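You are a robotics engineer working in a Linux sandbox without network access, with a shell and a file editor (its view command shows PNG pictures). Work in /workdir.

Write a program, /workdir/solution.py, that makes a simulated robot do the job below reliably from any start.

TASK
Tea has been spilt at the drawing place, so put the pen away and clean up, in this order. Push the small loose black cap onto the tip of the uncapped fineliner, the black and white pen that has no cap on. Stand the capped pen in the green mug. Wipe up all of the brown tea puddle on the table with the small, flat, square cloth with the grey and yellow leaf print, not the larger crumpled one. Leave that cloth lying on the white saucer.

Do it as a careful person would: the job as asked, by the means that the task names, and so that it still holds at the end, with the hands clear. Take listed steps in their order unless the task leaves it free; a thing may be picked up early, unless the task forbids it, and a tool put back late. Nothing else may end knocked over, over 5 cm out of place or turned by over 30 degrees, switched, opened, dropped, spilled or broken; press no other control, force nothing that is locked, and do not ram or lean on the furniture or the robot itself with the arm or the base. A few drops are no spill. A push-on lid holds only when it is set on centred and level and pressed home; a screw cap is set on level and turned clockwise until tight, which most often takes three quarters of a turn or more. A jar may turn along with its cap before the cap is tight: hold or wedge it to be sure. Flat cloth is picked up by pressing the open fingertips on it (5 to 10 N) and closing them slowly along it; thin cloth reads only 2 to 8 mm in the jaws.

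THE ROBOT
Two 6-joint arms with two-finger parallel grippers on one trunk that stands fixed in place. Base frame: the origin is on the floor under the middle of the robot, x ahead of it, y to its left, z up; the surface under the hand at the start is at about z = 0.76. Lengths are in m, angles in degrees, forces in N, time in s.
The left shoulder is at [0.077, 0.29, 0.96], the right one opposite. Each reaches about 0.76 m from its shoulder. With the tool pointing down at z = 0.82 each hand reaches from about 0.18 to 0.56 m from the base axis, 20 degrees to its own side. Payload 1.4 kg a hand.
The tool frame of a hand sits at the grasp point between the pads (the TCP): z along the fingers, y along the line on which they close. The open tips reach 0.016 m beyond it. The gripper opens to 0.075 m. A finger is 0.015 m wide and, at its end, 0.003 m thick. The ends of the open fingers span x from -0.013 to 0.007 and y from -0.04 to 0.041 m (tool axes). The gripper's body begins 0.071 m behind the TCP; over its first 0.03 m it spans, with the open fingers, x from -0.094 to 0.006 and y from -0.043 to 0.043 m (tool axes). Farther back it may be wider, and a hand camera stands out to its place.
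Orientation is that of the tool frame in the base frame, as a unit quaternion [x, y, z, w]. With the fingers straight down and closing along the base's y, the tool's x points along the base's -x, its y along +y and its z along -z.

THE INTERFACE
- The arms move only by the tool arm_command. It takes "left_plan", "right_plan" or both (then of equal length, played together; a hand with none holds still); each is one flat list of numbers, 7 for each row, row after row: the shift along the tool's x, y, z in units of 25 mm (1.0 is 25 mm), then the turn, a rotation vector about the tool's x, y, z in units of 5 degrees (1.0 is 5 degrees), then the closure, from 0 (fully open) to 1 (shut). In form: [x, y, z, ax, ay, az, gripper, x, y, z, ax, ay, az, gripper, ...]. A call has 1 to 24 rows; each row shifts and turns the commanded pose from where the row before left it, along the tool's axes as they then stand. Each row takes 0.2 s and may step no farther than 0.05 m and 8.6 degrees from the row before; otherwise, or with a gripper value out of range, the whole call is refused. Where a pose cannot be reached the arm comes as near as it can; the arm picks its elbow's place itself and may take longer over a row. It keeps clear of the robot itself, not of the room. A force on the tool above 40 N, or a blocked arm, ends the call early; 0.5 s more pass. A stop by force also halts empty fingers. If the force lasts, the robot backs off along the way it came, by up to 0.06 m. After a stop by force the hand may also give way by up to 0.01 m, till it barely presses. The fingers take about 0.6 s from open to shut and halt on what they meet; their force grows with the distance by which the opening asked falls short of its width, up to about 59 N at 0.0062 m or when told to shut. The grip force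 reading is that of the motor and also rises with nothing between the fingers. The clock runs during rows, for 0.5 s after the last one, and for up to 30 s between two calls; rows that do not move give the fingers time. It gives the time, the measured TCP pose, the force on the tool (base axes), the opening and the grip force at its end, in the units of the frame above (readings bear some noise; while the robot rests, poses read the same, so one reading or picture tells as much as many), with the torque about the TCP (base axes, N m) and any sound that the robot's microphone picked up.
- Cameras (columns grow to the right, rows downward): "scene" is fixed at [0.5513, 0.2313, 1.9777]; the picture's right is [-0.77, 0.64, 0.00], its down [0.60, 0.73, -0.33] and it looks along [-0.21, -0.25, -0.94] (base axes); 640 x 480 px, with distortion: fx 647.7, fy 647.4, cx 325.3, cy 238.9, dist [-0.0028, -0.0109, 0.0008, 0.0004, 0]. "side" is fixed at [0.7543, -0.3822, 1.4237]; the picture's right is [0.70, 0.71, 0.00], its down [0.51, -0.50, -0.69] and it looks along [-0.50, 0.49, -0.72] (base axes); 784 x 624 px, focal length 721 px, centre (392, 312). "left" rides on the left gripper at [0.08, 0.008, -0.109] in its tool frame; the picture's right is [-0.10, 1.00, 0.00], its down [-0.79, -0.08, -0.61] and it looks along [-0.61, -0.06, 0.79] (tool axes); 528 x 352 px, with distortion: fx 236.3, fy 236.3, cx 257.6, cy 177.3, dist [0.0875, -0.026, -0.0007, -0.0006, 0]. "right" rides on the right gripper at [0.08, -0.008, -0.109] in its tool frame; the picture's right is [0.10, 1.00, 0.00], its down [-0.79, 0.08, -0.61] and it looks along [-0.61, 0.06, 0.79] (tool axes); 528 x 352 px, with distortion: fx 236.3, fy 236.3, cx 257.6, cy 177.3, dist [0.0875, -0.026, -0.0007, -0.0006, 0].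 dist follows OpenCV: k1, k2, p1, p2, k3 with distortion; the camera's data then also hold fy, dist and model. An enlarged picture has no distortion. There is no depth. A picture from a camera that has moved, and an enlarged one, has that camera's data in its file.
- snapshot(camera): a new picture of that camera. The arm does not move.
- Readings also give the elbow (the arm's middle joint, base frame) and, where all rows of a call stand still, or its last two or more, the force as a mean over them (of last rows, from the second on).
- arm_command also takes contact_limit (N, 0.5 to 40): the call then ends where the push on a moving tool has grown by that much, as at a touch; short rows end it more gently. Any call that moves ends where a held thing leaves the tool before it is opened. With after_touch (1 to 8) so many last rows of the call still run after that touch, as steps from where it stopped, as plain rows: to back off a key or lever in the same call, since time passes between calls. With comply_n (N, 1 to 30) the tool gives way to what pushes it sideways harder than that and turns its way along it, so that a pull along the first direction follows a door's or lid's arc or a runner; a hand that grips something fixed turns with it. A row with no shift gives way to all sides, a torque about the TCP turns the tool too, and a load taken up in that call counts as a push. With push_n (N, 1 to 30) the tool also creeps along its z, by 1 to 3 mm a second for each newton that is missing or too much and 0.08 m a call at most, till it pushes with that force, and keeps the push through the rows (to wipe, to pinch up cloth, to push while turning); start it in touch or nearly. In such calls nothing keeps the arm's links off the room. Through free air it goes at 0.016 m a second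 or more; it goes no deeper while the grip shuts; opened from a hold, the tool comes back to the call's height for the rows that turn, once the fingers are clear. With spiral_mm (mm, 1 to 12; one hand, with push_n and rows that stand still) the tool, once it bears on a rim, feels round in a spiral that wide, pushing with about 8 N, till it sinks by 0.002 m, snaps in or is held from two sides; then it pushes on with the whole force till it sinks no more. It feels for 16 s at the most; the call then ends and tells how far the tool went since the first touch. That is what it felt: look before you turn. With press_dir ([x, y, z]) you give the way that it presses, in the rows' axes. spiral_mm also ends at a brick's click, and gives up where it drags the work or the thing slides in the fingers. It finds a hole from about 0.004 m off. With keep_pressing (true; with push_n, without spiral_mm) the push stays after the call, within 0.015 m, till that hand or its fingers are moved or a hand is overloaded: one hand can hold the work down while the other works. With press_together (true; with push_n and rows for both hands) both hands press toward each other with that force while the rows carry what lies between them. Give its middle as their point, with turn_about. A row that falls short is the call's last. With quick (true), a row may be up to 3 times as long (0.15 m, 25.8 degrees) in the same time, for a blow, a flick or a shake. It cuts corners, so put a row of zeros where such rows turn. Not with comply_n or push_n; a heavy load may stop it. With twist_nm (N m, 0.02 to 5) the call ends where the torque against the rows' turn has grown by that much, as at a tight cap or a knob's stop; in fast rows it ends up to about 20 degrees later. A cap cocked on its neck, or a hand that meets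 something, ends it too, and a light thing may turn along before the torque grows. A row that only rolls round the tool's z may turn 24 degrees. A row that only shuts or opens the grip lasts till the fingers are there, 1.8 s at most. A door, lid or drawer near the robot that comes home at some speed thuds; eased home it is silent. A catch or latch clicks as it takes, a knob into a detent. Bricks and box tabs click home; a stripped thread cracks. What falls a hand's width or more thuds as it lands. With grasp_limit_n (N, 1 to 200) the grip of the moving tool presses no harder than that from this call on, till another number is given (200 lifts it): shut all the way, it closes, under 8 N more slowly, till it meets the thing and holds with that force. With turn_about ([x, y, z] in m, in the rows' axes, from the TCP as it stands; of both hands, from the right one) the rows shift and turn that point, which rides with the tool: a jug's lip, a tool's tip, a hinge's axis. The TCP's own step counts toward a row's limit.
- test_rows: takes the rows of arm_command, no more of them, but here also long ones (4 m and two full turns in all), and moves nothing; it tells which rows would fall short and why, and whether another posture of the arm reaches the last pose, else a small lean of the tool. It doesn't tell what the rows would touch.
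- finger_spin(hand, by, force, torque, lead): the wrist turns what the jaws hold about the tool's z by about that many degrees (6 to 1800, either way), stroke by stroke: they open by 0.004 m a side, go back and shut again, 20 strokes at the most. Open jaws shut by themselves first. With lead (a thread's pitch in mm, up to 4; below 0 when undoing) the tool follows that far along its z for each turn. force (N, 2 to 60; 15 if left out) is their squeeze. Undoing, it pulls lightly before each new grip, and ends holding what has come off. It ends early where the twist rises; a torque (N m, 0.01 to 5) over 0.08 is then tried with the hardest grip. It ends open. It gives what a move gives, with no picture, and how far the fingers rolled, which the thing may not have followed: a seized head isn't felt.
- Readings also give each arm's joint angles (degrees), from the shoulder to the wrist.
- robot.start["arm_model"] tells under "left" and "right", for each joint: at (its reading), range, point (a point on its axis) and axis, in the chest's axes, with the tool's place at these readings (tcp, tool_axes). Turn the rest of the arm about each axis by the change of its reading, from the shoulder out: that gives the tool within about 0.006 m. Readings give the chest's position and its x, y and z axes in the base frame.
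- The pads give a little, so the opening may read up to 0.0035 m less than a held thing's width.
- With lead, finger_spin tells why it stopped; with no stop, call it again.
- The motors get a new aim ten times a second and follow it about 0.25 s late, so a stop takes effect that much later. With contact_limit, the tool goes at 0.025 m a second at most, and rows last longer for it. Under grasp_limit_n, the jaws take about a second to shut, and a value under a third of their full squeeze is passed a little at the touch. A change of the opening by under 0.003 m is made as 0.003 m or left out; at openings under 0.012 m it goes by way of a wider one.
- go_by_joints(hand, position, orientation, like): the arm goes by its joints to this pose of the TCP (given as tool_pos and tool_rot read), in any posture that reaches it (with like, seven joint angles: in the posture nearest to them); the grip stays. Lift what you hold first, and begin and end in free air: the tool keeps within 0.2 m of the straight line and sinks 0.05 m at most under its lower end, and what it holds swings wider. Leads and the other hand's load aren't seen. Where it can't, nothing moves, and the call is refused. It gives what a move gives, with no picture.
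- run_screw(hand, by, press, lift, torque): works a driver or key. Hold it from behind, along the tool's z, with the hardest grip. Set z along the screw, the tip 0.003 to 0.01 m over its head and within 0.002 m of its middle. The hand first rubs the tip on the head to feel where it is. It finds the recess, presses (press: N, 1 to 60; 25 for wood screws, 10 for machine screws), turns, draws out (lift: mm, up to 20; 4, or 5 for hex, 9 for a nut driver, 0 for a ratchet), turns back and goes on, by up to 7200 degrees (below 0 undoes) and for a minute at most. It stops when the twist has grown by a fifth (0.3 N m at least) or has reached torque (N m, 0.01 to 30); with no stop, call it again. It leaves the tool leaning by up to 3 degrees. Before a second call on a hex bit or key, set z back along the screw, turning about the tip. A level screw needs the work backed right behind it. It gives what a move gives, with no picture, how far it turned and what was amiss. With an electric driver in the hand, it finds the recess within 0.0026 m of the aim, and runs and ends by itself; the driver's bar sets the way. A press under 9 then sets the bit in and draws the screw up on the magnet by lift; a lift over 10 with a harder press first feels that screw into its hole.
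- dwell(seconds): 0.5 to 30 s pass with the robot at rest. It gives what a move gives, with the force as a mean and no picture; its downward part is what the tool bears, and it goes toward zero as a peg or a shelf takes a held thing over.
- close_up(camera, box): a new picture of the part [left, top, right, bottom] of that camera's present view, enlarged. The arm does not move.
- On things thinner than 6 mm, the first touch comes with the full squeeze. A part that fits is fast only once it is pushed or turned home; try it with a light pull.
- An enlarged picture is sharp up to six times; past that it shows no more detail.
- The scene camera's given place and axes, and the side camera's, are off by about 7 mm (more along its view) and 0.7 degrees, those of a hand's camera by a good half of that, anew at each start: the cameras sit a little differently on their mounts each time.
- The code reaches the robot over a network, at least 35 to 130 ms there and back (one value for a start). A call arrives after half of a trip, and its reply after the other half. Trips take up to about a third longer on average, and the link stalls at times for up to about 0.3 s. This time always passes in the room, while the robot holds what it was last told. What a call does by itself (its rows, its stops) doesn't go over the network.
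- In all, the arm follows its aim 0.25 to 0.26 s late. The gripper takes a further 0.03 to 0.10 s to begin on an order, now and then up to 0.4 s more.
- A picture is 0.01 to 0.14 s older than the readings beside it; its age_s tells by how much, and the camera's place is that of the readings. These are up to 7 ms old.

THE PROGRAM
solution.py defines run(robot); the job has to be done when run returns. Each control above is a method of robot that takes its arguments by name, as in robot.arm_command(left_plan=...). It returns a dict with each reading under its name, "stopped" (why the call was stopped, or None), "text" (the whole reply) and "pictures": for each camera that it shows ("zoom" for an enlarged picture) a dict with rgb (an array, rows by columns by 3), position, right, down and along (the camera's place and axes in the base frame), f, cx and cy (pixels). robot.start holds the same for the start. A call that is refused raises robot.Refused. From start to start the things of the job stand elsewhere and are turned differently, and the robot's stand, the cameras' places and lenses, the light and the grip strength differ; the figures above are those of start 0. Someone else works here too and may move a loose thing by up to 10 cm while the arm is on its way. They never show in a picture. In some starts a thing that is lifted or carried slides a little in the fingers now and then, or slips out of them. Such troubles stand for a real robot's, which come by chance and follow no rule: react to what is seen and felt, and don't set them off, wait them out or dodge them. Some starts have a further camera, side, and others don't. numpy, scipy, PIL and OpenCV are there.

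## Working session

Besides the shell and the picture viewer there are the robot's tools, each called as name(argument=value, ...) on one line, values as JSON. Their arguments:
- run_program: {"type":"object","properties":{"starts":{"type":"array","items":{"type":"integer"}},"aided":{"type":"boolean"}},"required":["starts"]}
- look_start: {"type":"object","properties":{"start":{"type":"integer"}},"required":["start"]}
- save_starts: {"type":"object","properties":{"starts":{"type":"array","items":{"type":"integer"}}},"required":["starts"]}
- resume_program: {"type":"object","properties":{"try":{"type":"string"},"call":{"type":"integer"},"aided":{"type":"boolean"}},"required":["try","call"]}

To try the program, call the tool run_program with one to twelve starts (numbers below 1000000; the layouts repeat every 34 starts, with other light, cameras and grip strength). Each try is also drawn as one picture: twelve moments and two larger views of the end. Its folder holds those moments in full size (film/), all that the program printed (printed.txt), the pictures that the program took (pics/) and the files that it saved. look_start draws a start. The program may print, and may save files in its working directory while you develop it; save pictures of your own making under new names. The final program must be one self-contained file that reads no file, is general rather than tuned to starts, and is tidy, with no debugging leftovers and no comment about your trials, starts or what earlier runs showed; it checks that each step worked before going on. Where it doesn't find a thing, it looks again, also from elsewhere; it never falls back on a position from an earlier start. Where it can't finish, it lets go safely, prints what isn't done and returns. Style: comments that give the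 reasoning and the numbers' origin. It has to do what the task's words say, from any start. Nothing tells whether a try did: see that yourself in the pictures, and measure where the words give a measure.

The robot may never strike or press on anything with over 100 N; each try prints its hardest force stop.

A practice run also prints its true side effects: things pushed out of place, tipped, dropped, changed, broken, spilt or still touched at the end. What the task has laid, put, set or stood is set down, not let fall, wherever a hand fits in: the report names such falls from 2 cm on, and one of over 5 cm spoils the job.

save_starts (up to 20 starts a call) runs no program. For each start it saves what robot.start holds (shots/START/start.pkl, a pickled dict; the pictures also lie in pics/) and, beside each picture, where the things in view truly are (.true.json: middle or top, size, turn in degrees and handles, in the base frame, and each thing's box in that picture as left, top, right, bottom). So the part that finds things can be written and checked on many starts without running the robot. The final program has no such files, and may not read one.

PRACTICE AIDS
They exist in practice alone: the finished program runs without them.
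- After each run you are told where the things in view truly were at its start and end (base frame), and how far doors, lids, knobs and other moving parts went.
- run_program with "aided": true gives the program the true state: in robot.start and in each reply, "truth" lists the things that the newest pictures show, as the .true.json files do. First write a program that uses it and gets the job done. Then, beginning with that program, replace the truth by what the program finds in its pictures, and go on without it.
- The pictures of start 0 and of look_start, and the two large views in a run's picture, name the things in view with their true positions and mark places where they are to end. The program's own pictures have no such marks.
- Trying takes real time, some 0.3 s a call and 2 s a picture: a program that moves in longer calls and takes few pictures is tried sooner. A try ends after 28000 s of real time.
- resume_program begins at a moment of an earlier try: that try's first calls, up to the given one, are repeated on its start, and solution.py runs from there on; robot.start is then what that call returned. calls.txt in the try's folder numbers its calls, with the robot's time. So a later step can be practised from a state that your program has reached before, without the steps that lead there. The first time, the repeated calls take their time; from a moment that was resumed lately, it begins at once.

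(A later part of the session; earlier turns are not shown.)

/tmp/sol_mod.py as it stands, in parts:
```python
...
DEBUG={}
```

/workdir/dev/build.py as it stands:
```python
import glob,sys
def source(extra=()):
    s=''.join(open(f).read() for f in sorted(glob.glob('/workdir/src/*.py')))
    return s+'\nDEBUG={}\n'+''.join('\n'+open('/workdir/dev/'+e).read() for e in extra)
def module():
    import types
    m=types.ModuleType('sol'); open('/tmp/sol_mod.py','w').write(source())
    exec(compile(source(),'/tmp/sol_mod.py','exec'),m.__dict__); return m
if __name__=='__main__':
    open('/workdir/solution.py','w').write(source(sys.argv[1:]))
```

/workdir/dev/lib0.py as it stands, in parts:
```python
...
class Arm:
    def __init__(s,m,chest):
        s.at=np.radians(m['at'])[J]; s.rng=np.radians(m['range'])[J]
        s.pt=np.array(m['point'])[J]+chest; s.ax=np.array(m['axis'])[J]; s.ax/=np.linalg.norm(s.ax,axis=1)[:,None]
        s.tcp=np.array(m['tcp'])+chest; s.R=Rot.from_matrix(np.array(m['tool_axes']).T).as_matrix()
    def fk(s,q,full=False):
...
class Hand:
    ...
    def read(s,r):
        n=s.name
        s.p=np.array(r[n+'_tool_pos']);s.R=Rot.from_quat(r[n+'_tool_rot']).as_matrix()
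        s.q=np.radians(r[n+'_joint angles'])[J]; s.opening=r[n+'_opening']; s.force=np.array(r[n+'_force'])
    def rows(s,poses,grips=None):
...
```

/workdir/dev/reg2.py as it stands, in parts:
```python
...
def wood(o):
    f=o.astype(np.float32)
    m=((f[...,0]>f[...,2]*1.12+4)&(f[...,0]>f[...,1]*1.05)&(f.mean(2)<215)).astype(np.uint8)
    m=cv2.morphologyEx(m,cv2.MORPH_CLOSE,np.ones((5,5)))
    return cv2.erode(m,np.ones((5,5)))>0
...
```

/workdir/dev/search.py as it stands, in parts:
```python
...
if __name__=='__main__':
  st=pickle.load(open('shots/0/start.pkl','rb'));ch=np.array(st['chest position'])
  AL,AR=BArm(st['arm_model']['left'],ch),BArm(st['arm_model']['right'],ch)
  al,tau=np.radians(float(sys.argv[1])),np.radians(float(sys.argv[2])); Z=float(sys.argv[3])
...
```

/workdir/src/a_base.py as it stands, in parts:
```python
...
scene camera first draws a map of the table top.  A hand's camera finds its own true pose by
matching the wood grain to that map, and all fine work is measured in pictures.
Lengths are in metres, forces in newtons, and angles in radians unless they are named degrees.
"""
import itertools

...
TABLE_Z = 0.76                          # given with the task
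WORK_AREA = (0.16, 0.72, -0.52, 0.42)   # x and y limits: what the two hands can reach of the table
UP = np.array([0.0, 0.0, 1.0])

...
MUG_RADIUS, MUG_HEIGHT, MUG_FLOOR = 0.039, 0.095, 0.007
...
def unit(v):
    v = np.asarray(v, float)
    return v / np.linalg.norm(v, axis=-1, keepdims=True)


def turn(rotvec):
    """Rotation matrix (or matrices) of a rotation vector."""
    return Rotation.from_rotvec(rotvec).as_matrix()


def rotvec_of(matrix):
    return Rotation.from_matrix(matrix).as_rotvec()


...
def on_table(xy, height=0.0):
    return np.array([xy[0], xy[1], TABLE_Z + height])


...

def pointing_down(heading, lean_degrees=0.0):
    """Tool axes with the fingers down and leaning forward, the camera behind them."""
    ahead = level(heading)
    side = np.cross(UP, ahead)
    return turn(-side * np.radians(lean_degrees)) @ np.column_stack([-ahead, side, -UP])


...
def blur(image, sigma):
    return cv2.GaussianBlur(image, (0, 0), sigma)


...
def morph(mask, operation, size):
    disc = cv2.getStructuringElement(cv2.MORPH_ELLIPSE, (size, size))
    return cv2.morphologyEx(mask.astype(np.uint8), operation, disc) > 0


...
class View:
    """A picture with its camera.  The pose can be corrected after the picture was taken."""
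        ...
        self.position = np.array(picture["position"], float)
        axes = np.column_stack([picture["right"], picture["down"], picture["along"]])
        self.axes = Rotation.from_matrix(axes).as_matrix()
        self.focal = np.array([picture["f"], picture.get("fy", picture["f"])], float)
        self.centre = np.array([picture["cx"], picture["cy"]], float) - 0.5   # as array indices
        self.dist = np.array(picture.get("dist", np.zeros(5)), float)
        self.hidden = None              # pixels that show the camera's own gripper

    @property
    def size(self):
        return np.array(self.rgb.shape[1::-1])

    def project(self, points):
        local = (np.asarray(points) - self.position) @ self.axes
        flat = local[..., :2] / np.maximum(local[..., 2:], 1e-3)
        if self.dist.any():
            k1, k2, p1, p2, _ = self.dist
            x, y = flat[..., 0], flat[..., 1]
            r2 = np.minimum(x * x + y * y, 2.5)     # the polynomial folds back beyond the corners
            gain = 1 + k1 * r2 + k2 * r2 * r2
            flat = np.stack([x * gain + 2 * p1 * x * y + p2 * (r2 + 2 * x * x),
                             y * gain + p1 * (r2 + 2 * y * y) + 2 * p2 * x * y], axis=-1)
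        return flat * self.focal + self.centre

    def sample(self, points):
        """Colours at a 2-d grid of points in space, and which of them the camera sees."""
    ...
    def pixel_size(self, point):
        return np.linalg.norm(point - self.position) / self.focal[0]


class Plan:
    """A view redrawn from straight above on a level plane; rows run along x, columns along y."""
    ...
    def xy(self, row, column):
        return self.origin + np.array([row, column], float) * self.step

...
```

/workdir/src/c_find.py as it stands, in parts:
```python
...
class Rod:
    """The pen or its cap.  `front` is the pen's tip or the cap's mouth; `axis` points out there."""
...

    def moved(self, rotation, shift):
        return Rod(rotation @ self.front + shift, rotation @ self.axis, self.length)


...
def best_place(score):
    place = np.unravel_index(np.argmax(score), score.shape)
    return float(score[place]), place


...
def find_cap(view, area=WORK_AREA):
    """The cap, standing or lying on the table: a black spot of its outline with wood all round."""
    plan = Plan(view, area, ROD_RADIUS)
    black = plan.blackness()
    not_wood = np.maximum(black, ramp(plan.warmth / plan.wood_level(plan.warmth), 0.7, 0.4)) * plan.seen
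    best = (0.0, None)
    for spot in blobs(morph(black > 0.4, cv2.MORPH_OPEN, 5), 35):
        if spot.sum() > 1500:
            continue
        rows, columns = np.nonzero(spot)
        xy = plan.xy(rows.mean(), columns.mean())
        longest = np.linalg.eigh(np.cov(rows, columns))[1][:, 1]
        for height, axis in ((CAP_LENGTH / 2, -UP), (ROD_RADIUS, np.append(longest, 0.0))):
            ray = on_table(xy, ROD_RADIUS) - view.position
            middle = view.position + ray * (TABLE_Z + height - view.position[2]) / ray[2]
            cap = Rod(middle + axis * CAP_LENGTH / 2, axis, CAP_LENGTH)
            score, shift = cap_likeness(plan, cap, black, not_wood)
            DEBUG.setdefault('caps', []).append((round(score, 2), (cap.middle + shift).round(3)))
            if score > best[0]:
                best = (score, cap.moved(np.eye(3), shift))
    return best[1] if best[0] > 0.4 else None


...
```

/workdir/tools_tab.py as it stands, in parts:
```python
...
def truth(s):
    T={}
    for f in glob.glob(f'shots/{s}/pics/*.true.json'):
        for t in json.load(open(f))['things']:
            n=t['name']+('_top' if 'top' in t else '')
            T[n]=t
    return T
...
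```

View /workdir/v/b.png

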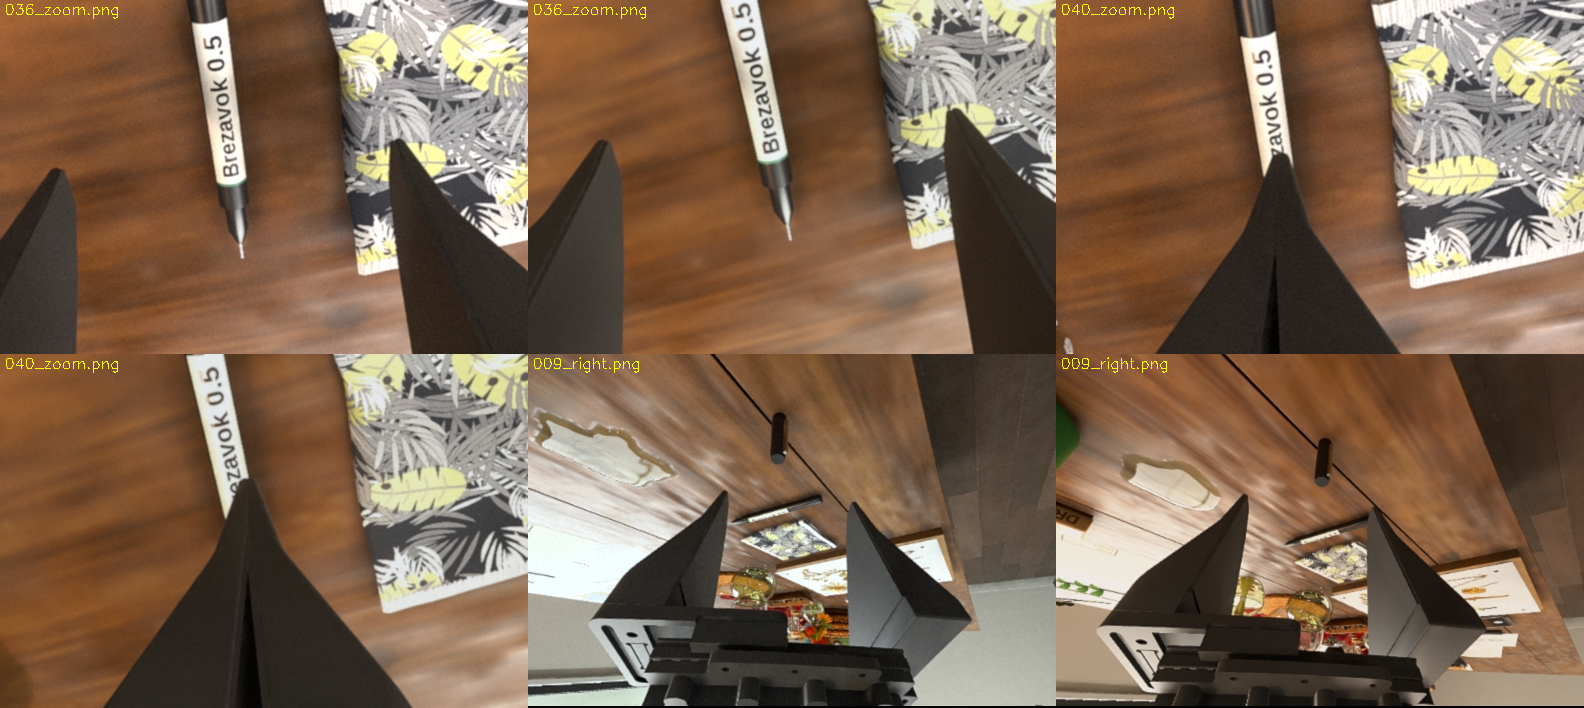

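```bash
cd /workdir && python3 - <<'E'
s=open('src/a_base.py').read()
s=s.replace('''def pointing_down(heading, lean_degrees=0.0):''','''def pose_of(rotation, position):
    """A pose as a 4 x 4 matrix (or a stack of them)."""
    pose = np.zeros(np.shape(rotation)[:-2] + (4, 4))
    pose[..., :3, :3], pose[..., :3, 3], pose[..., 3, 3] = rotation, position, 1.0
    return pose


def placed(rotation, tool_point, target):
    """The pose with these axes that puts a point of the tool's frame on the target."""
    return pose_of(rotation, target - rotation @ np.asarray(tool_point, float))


def apply(pose, points):
    return np.asarray(points) @ pose[:3, :3].T + pose[:3, 3]


def twist(start, end):
    """Shift and rotation vector, in base axes, from one pose to another."""
    rotation = end[..., :3, :3] @ np.swapaxes(start[..., :3, :3], -1, -2)
    return np.concatenate([end[..., :3, 3] - start[..., :3, 3], rotvec_of(rotation)], axis=-1)


def twisted(pose, change):
    return pose_of(turn(change[..., 3:]) @ pose[..., :3, :3], pose[..., :3, 3] + change[..., :3])


def shifted(pose, shift):
    return pose_of(pose[:3, :3], pose[:3, 3] + shift)


def pointing_down(heading, lean_degrees=0.0):''')
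s=s.replace('''    def project(self, points):
        local''','''    @property
    def pose(self):
        return pose_of(self.axes, self.position)

    @pose.setter
    def pose(self, pose):
        self.axes, self.position = pose[:3, :3], pose[:3, 3]

    def project(self, points):
        local''')
open('src/a_base.py','w').write(s)
s=open('src/c_find.py').read()
s=s.replace('''    def moved(self, rotation, shift):
        return Rod(rotation @ self.front + shift, rotation @ self.axis, self.length)''','''    def moved(self, pose):
        return Rod(apply(pose, self.front), pose[:3, :3] @ self.axis, self.length)''').replace("cap.moved(np.eye(3), shift)","cap.moved(pose_of(np.eye(3), shift))")
open('src/c_find.py','w').write(s)
E
cat > src/b_map.py <<'E'


class TableMap:
    """The wood grain as the scene camera saw it.  Its frame is the one that all work is done in."""

    def __init__(self, view):
        self.grain = Plan(view, MAP_AREA).grain()

    def locate(self, view):
        """Correct the view's pose until its grain lies on the map's.  False if it will not."""
        given = view.pose
        pivot = given[:3, 3] + 0.135 * given[:3, 2]         # a hand's error turns about its fingers
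        spread = np.array([0.012] * 3 + [0.06] * 3)         # how far off the given pose may be

        def pose(change):
            rotation = turn(change[3:])
            return pose_of(rotation @ given[:3, :3], pivot + change[:3] + rotation @ (given[:3, 3] - pivot))

        def misses(change):
            camera = pose(change)
            world = rays @ camera[:3, :3].T
            return camera[:2, 3] + world[:, :2] * ((TABLE_Z - camera[2, 3]) / world[:, 2:]) - spots

        def residuals(change, chosen=slice(None)):
            weighted = np.einsum("nij,nj->ni", weights[chosen], misses(change)[chosen])
            return np.append(weighted / 0.0003, change / spread)

        change = np.zeros(6)
        for search, half, stride in ((40, 22, 16), (10, 16, 14), (4, 14, 12)):      # in mm
            view.pose = pose(change)
            rays, spots, weights = self.matches(view, search, half, stride)
            if len(rays) < 12:
                view.pose = given
                return False
            chosen = slice(None)
            if not change.any():
                change, chosen = self.consensus(misses, spread)
            change = least_squares(residuals, change, args=(chosen,), loss="cauchy", f_scale=2).x
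        agreeing = np.linalg.norm(misses(change), axis=1) < 0.0015
        DEBUG['locate'] = (int(agreeing.sum()), len(agreeing))
        found = agreeing.sum() >= 25 and agreeing.mean() > 0.5
        view.pose = pose(change) if found else given
        return found

    def matches(self, view, search, half, stride):
        """For patches of the view: their ray, their place on the map, and how sharp that is."""
        plan = Plan(view, MAP_AREA)
        grain = plan.grain()
        filled = cv2.blur(plan.wood.astype(np.float32), (2 * half + 1, 2 * half + 1))
        padded = np.pad(self.grain, search)
        rays, spots, weights = [], [], []
        for i, j in itertools.product(*(range(half, n - half, stride) for n in grain.shape)):
            if filled[i, j] < 0.7:
                continue
            window = padded[i - half:i + half + 2 * search + 1, j - half:j + half + 2 * search + 1]
            fit = cv2.matchTemplate(window, grain[i - half:i + half + 1, j - half:j + half + 1],
                                    cv2.TM_CCORR_NORMED)
            peak, (a, b) = best_place(fit)
            if peak < 0.4 or min(a, b) == 0 or max(a, b) == 2 * search:
                continue
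            # The peak's curvature: grain fixes a patch well across its streaks, poorly along them.
            near = fit[a - 1:a + 2, b - 1:b + 2].astype(float)
            mixed = (near[0, 2] + near[2, 0] - near[0, 0] - near[2, 2]) / 4
            curvature = np.array([[2 * peak - near[0, 1] - near[2, 1], mixed],
                                  [mixed, 2 * peak - near[1, 0] - near[1, 2]]])
            if np.linalg.eigvalsh(curvature)[0] < 1e-3:
                continue
            slope = np.array([near[2, 1] - near[0, 1], near[1, 2] - near[1, 0]]) / 2
            offset = np.array([a, b]) - search + np.clip(np.linalg.solve(curvature, slope), -1, 1)
            rays.append((plan.points[i, j] - view.position) @ view.axes)
            spots.append(plan.xy(i, j) + offset * plan.step)
            weights.append(np.linalg.cholesky(curvature / (1.05 - peak)).T)
        return np.array(rays), np.array(spots), np.array(weights)

    @staticmethod
    def consensus(misses, spread):
        """Of the pose changes that three matches suggest, the one that most matches agree with."""
        start = misses(np.zeros(6))
        slopes = np.stack([(misses(1e-4 * step) - start) / 1e-4 for step in np.eye(6)], axis=-1)
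        prior = np.diag((0.002 / spread) ** 2)
        random, best = np.random.default_rng(0), (-1, None, None)
        for _ in range(500):
            three = random.choice(len(start), 3, replace=False)
            rows = slopes[three].reshape(6, 6)
            change = -np.linalg.solve(rows.T @ rows + prior, rows.T @ start[three].ravel())
            agreeing = np.linalg.norm(start + slopes @ change, axis=1) < 0.004
            if agreeing.sum() > best[0]:
                best = (agreeing.sum(), change, agreeing)
        return best[1:]
E
cat > src/f_arms.py <<'E'


# ---------------------------------------------------------------------------------- arms

class Arm:
    """Kinematics of one arm in the frame of its readings; all methods take stacks of postures."""

    JOINTS = [0, 1, 3, 4, 5, 6]         # the third of the seven readings is no joint on this arm

    def __init__(self, model, chest):
        self.home = np.radians(model["at"])[self.JOINTS]
        self.low, self.high = np.radians(model["range"])[self.JOINTS].T
        self.points = apply(chest, np.array(model["point"])[self.JOINTS])
        self.axes = unit(np.array(model["axis"])[self.JOINTS] @ chest[:3, :3].T)
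        tool_axes = Rotation.from_matrix(np.transpose(model["tool_axes"])).as_matrix()
        self.tool = chest @ pose_of(tool_axes, model["tcp"])

    def chain(self, joints):
        """The tool's pose, and a point and the direction of each joint's axis."""
        moved, points, axes = pose_of(np.eye(3), 0.0), [], []
        for k, (point, axis) in enumerate(zip(self.points, self.axes)):
            rotation = turn(np.multiply.outer(joints[..., k] - self.home[k], axis))
            moved = moved @ pose_of(rotation, point - rotation @ point)
            points.append(moved[..., :3, :3] @ point + moved[..., :3, 3])
            axes.append(moved[..., :3, :3] @ axis)
        return moved @ self.tool, np.stack(points, axis=-2), np.stack(axes, axis=-2)

    def pose(self, joints):
        return self.chain(joints)[0]

    def pose_and_jacobian(self, joints):
        pose, points, axes = self.chain(joints)
        columns = np.concatenate([np.cross(axes, pose[..., None, :3, 3] - points), axes], axis=-1)
        return pose, np.swapaxes(columns, -1, -2)

    def solve(self, target, guess):
        """Joints for the target, and how far they miss it (a radian counts as 0.2 m)."""
        scale = np.array([1, 1, 1, 0.2, 0.2, 0.2])
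        joints = np.broadcast_to(guess, target.shape[:-2] + (6,))
        for _ in range(30):
            pose, jacobian = self.pose_and_jacobian(joints)
            error, jacobian = twist(pose, target) * scale, jacobian * scale[:, None]
            if np.abs(error).max() < 1e-5:
                break
            across = np.swapaxes(jacobian, -1, -2)
            step = (across @ np.linalg.solve(jacobian @ across + 1e-5 * np.eye(6), error[..., None]))[..., 0]
            step *= np.minimum(1, 0.5 / (np.abs(step).max(axis=-1, keepdims=True) + 1e-9))
            joints = np.clip(joints + step, self.low, self.high)
        return joints, np.linalg.norm(error, axis=-1)

    def margin(self, joints):
        return np.minimum(joints - self.low, self.high - joints).min(axis=-1)


class Misreading:
    """What lies between an arm's reading and its true pose on the map, learnt from sightings.

    A Gaussian process: the map's own offset and the joints' zero errors stay the same, while the
    joints' sag changes smoothly with the posture, and their play differs from one stop to the next.
    """

    MAP = np.array([0.012, 0.012, 0.004, 0.01, 0.01, 0.012]) ** 2
    ZEROS = np.radians([0.7, 1.5, 1.5, 1.5, 1.0, 1.0]) ** 2
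    SAG = np.radians([0.2, 0.6, 0.6, 0.6, 0.4, 0.4]) ** 2
    SAG_SCALE = np.radians([150, 35, 35, 45, 45, 120])
    PLAY = np.array([0.0007] * 3 + [0.003] * 3) ** 2

    def __init__(self, arm):
        self.arm, self.postures, self.errors, self.weights = arm, np.zeros((0, 6)), [], np.zeros(0)

    def covariance(self, first, second):
        def levers(postures):
            pose, jacobian = self.arm.pose_and_jacobian(postures)
            of_map = np.tile(np.eye(6), (len(postures), 1, 1))
            of_map[:, :3, 3:] = np.cross(pose[:, None, :3, 3] - on_table((0.42, 0.0)), np.eye(3))
            return np.concatenate([jacobian, of_map], axis=2)
        apart = np.sum(((first[:, None] - second) / self.SAG_SCALE) ** 2, axis=2, keepdims=True)
        variances = np.concatenate([self.ZEROS + self.SAG * np.exp(-apart / 2),
                                    self.MAP + 0 * apart], axis=2)
        blocks = np.einsum("aik,abk,bjk->aibj", levers(first), variances, levers(second))
        return blocks.reshape(6 * len(first), 6 * len(second))

    def learn(self, joints, true_pose):
        self.postures = np.vstack([self.postures, joints])
        self.errors.append(twist(self.arm.pose(joints), true_pose))
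        play = np.tile(self.PLAY, (len(self.errors), 1))
        play[-1] /= 9                   # the newest sighting shows how the play lies now
        covariance = self.covariance(self.postures, self.postures) + np.diag(play.ravel())
        self.weights = np.linalg.solve(covariance, np.ravel(self.errors))

    def at(self, joints):
        return self.covariance(joints[None], self.postures) @ self.weights if self.errors else np.zeros(6)


class Hand:
    """One arm with its gripper and camera.  Poses given to it and by it are true ones, on the map."""

    # Friction holds each joint this far behind its command (measured from small steps).
    DEAD_BAND = np.radians([0.27, 0.62, 0.48, 0.40, 0.35, 0.35])

    def __init__(self, rig, name):
        start = rig.robot.start
        self.rig, self.name = rig, name
        self.arm = Arm(start["arm_model"][name],
                       pose_of(np.transpose(start["chest axes"]), start["chest position"]))
        self.misreading = Misreading(self.arm)
        self.read(start)
        self.command = self.joints.copy()           # the posture that the rows have asked for
        self.command_known = True
        self.closure = 0.0
        # The camera in the tool's frame: as it is given, and as it truly sits.
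        self.given_mount = np.linalg.inv(self.arm.pose(self.joints)) @ View(start["pictures"][name]).pose
        self.mount = self.given_mount.copy()

    def read(self, reply):
        def value(key):
            return np.array(reply[self.name + "_" + key], float)
        # The tool's place is read more finely than the joints' angles are, so solve for these.
        reading = pose_of(Rotation.from_quat(value("tool_rot")).as_matrix(), value("tool_pos"))
        self.joints = self.arm.solve(reading, np.radians(value("joint angles"))[Arm.JOINTS])[0]
        self.opening, self.force = float(value("opening")), value("force")

    @property
    def pose(self):
        return twisted(self.arm.pose(self.joints), self.misreading.at(self.joints))

    def joints_for(self, target):
        joints = self.joints
        for _ in range(3):
            joints, miss = self.arm.solve(twisted(target, -self.misreading.at(joints)), joints)
        return joints, miss

    def reaches(self, target, margin_degrees=5.0):
        joints, miss = self.joints_for(target)
        return miss < 0.001 and self.arm.margin(joints) > np.radians(margin_degrees)

    def line_to(self, goal, step, count=1):
        """Postures that take the tool straight to the posture `goal`, at most `step` apart."""
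        start, end = self.arm.pose(self.joints), self.arm.pose(goal)
        change = twist(start, end)
        count = max(count, int(np.ceil(max(np.linalg.norm(change[:3]) / step,
                                           np.linalg.norm(change[3:]) / min(4 * step, 0.12)))))
        parts = np.arange(1, count + 1)[:, None] / count
        by_joints = self.joints + parts * (goal - self.joints)
        straight, miss = self.arm.solve(twisted(start, parts * change), by_joints)
        smooth = np.abs(np.diff(np.vstack([self.joints, straight, goal]), axis=0)).max() < 0.35
        return straight if miss.max() < 0.002 and smooth else by_joints

    def led(self, postures):
        """Commands that lead each joint by its friction, so that it follows the postures closely."""
        lead = np.clip(self.command - self.joints, -self.DEAD_BAND, self.DEAD_BAND)
        commands = []
        for before, posture in zip(np.vstack([self.joints, postures]), postures):
            going = np.clip((posture - before) / np.radians(0.15), -1, 1)
            lead = lead + np.abs(going) * (np.sign(going) * self.DEAD_BAND - lead)
            commands.append(posture + lead)
        return np.array(commands)

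    def nudged(self, goal):
        """The command that brings each joint the rest of its way, whichever side it sticks on."""
        error, lead = goal - self.joints, self.command - self.joints
        side = np.sign(error)
        wanted = goal + side * np.maximum(side * lead, 0.75 * self.DEAD_BAND)
        return np.where(np.abs(error) > np.radians(0.06), wanted, self.command)

    def rows(self, commands, closures):
        poses = self.arm.pose(np.vstack([self.command, commands]))
        steps = np.linalg.inv(poses[:-1]) @ poses[1:]
        self.command, self.closure = commands[-1], closures[-1]
        return np.column_stack([steps[:, :3, 3] / 0.025, np.degrees(rotvec_of(steps[:, :3, :3])) / 5,
                                closures]).ravel().tolist()

    def go(self, target, step=0.035, opening=None, within=None, **options):
        return self.rig.go({self: target}, step, opening, within, **options)

    def stand(self, rows=1, opening=None, **options):
        """Rows that do not move, for the fingers or for a push."""
        return self.rig.play({self: np.tile(self.command, (rows, 1))}, opening, **options)


class Rig:
    """Both hands and the cameras."""

    def __init__(self, robot):
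        self.robot = robot
        self.left, self.right = self.hands = Hand(self, "left"), Hand(self, "right")
        self.map = None

    def play(self, paths, opening=None, **options):
        """Send commanded postures, equally many for each hand.  Gives the last reply."""
        paths = self.fine_enough(paths)
        count = len(next(iter(paths.values())))
        for first in range(0, count, 24):
            plans = {}
            for hand, path in paths.items():
                closure = hand.closure if opening is None else float(np.clip(1 - opening / 0.075, 0, 1))
                part = path[first:first + 24]
                plans[hand.name + "_plan"] = hand.rows(part, np.full(len(part), closure))
            reply = self.robot.arm_command(**plans, **options)
            for hand in self.hands:
                hand.read(reply)
            if reply["stopped"] or "push_n" in options:     # the robot has set its own aim
                for hand in paths:
                    hand.command, hand.command_known = hand.joints.copy(), False
            if reply["stopped"]:
                break
        return reply

    @staticmethod
    def fine_enough(paths):
        """Split rows that would step farther than the 0.05 m and 8.6 degrees allowed."""
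        starts = {hand: np.vstack([hand.command, path]) for hand, path in paths.items()}
        parts = 1
        for hand, postures in starts.items():
            poses = hand.arm.pose(postures)
            change = twist(poses[:-1], poses[1:])
            sizes = np.maximum(np.linalg.norm(change[:, :3], axis=1) / 0.046,
                               np.linalg.norm(change[:, 3:], axis=1) / np.radians(8.2))
            parts = np.maximum(parts, np.ceil(sizes).astype(int))
        return {hand: np.vstack([np.linspace(a, b, n + 1)[1:] for a, b, n in zip(p, p[1:], parts)])
                for hand, p in starts.items()}

    def go(self, targets, step=0.035, opening=None, within=None, **options):
        """Move hands straight to their targets; then, if asked, correct them to `within` that."""
        goals = {hand: hand.joints_for(target)[0] for hand, target in targets.items()}
        count = max(len(hand.line_to(goal, step)) for hand, goal in goals.items())
        lines = {hand: hand.line_to(goal, step, count) for hand, goal in goals.items()}
        starts = {hand: hand.joints for hand in goals}
        reply = self.play({hand: hand.led(line) for hand, line in lines.items()}, opening, **options)
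        if reply["stopped"]:
            return reply
        for hand in goals:
            travel = hand.joints - starts[hand]
            if not hand.command_known:  # joints that have travelled now trail by just their friction
                hand.command = np.where(np.abs(travel) > 2 * hand.DEAD_BAND,
                                        hand.joints + np.sign(travel) * hand.DEAD_BAND, hand.command)
                hand.command_known = bool(np.all(np.abs(travel[1:4]) > 2 * hand.DEAD_BAND[1:4]))
        for _ in range(5 if within else 0):
            off = {hand: hand.nudged(goal)[None] for hand, goal in goals.items() if np.linalg.norm(
                twist(hand.arm.pose(hand.joints), hand.arm.pose(goal)) * [1, 1, 1, .05, .05, .05]) > within}
            if not off:
                break
            reply = self.play(off)
        return reply
E
cat > src/g_eyes.py <<'E'


# ---------------------------------------------------------------------------------- cameras

def own_gripper(view):
    """The dark grey part of a hand camera's picture that hangs together with its lower edge."""
    smooth = blur(view.rgb.astype(np.float32), 1.5)
    dark = (smooth.max(axis=2) < 85) & (np.ptp(smooth, axis=2) < 22)
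    dark[int(0.8 * len(dark)):] = True
    labels = cv2.connectedComponents(morph(dark, cv2.MORPH_OPEN, 3).astype(np.uint8))[1]
    return morph(labels == labels[-1, labels.shape[1] // 2], cv2.MORPH_DILATE, 7)


class Eyes:
    """Takes pictures and gives them with their camera's true pose on the map."""

    def __init__(self, rig):
        self.rig, self.robot = rig, rig.robot
        self.first = {name: View(picture) for name, picture in self.robot.start["pictures"].items()}
        self.map = None

    def camera(self, name):
        """A camera as it stands now, to work out where things will show in it."""
        view = copy.copy(self.first[name])
        for hand in self.rig.hands:
            if hand.name == name:
                view.pose = hand.pose @ hand.mount
        return view

    def whole(self, name):
        view = View(self.robot.snapshot(camera=name)["pictures"][name])
        view.pose = self.camera(name).pose
        return view

    def enlarged(self, name, middle, times):
        """The part of a camera's picture round the pixel `middle`."""
        camera = self.camera(name)
        half = camera.size / times / 2
        middle = np.clip(middle, half, camera.size - half)
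        box = [int(round(edge)) for edge in np.append(middle - half, middle + half)]
        view = View(self.robot.close_up(camera=name, box=box)["pictures"]["zoom"])
        view.pose = camera.pose
        return view

    def close(self, name, point, reach):
        """An enlarged picture that shows what lies within `reach` of the point."""
        camera = self.camera(name)
        times = np.clip(camera.size[1] * camera.pixel_size(point) / (2 * reach), 1.05, 6)
        return self.enlarged(name, camera.project(point), times)

    def survey(self, area=WORK_AREA, detail=0.0009):
        """One large scene picture of the area, put together from enlarged ones."""
        whole = self.whole("scene")
        corners = [on_table((x, y), z) for x in area[:2] for y in area[2:] for z in (0.0, MUG_HEIGHT)]
        times = np.clip(whole.pixel_size(np.mean(corners, axis=0)) / detail, 1.05, 6)
        pixels = whole.project(corners)
        low, high = np.maximum(pixels.min(axis=0), 0), np.minimum(pixels.max(axis=0), whole.size)
        outline = cv2.convexHull(pixels.astype(np.float32))
        large = copy.copy(whole)
        large.dist, large.focal, large.centre = np.zeros(5), whole.focal * times, (whole.centre - low) * times
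        columns, rows = np.meshgrid(*(np.arange(n) for n in ((high - low) * times).astype(int)))
        rays = np.dstack([(np.dstack([columns, rows]) - large.centre) / large.focal, np.ones(rows.shape)])
        points = apply(whole.pose, rays)
        coarse, _ = whole.sample(points)
        large.rgb = coarse.copy()
        tile = whole.size / times
        counts = np.ceil((high - low) / (tile - 4)).astype(int)
        for place in itertools.product(*map(range, counts)):
            middle = low + (np.array(place) + 0.5) * (high - low) / counts
            if cv2.pointPolygonTest(outline, tuple(middle), True) > -0.2 * tile[1]:
                fine, seen = self.enlarged("scene", middle, times).sample(points)
                gain = np.median((coarse[seen] + 1) / (fine[seen] + 1), axis=0)     # exposure varies
                large.rgb[seen] = fine[seen] * gain
        return large

    def look(self, hand):
        """A picture of the hand's camera; the hand learns from it where it truly is."""
        view = self.whole(hand.name)
        view.hidden = own_gripper(view)
        view.located = self.map.locate(view)
        if view.located:
            hand.misreading.learn(hand.joints, view.pose @ np.linalg.inv(hand.mount))
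        return view
E
sed -i 's/^import itertools/import copy\nimport itertools/; s/^UP = np.array/MAP_AREA = (0.16, 0.80, -0.56, 0.46)    # the hand cameras see farther than the hands reach\nUP = np.array/' src/a_base.py
cat > dev/rec.py <<'E'
import pickle, time, os, traceback
np.set_printoptions(precision=4,suppress=True,linewidth=200)
class Rec:
    """dev: records all replies (pictures as png), can replay a log before going live"""
    Refused=Exception
    def __init__(s,robot,replay=None,upto=0):
        s.r=robot; s.log=[]; s.truth=[]; s.n=0; s.replay=replay; s.upto=upto
        s.start=s.unpack(replay[0]['r']) if replay else robot.start
        if robot is not None: s.Refused=robot.Refused
        s.keep('start',{},s.start); DEBUG['rec']=s
    def pack(s,r):
        o=dict(r)
        if r.get('pictures'): o['pictures']={k:{**p,'rgb':cv2.imencode('.png',np.ascontiguousarray(p['rgb']),[cv2.IMWRITE_PNG_COMPRESSION,1])[1]} for k,p in r['pictures'].items()}
        return o
    @staticmethod
    def unpack(r):
        o=dict(r)
        if r.get('pictures'): o['pictures']={k:{**p,'rgb':cv2.imdecode(p['rgb'],1)} for k,p in r['pictures'].items()}
        return o
    def keep(s,name,kw,r):
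        if r.get('truth'): s.truth=r['truth']+s.truth[:100]
        if 'time' in r: s.time=r['time']; s.last=r
        s.log.append(dict(n=s.n,name=name,kw=kw,r=s.pack(r)))
    def __getattr__(s,name):
        def call(**kw):
            s.n+=1
            if s.replay and s.n<=s.upto:
                e=s.replay[s.n]
                assert e['name']==name,('replay differs',s.n,e['name'],name)
                r=s.unpack(e['r'])
            else: r=getattr(s.r,name)(**kw)
            s.keep(name,kw,r)
            if r.get('stopped'): print('  [%d] stopped:'%s.n,r['stopped'])
            return r
        return call
    def T(s,name,key='centre'):
        for t in s.truth:
            if t['name']==name and key in t: return t
    def save(s): pickle.dump(s.log,open('log.pkl','wb'))
def note(*a):
    r=DEBUG.get('rec'); print('[%d %.0fs]'%(r.n,r.time) if r else '',*a)
def run(robot):
    rec=Rec(robot)
    try: experiment(rec)
    except Exception: print(traceback.format_exc())
    finally: rec.save()
E
cat > dev/e3.py <<'E'
PEN='0.5 mm fineliner pen'
def park(rig):
    rig.go({rig.left:pose_of(pointing_down(np.radians(45)),[0.2,0.52,0.97]),rig.right:pose_of(pointing_down(np.radians(-45)),[0.2,-0.52,0.97])},0.04)
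def experiment(robot):
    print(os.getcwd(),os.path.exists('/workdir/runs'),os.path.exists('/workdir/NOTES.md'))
    rig=Rig(robot); eyes=Eyes(rig); L,R=rig.hands
    park(rig)
    t=time.process_time(); big=eyes.survey(); eyes.map=TableMap(big); note('survey',big.size,time.process_time()-t)
    cv2.imwrite('big.png',np.clip(big.rgb,0,255).astype(np.uint8)[:,:,::-1])
    cap=np.array(robot.T('pen cap')['centre'])
    def look(h):
        p=h.pose; t=time.process_time(); v=eyes.look(h); d=twist(p,h.pose)
        note(h.name,v.located,DEBUG.get('locate'),'surprise',(d[:3]*1000).round(1),np.degrees(d[3:]).round(1),'cpu %.1f'%(time.process_time()-t))
    rng=np.random.default_rng(1)
    for h,sg in ((L,1),(R,-1)):
        h.go(pose_of(pointing_down(0),[0.3,sg*0.25,0.95]))
        for k,(x,y,z,hd,ln) in enumerate([(0.05,0.05,0.91,-15,0),(0.05,0.05,0.86,-15,0),(0.05,0.04,0.82,-15,15),(0.07,0.0,0.88,-35,20),(0.1,0.04,0.89,-50,30),(0.03,0.06,0.89,30,10),(0.05,0.05,0.91,-15,0)]):
            T=pose_of(pointing_down(sg*np.radians(hd),ln),[cap[0]+x,cap[1]+sg*y+0.02*(sg<0),z]); n=robot.n
            g=h.joints_for(T)[0]
            h.go(T,within=0.0007); note('calls',robot.n-n,'left',(twist(h.arm.pose(h.joints),h.arm.pose(g))[:3]*1000).round(1))
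            look(h)
            if k in(0,2): eyes.enlarged(h.name,np.array([260,165]),2.6)
        h.go(pose_of(pointing_down(0),[0.3,sg*0.25,0.95])); park(rig)
E
python3 dev/build.py rec.py e3.py && python3 -c "import solution"
```

```text
(no output)
```

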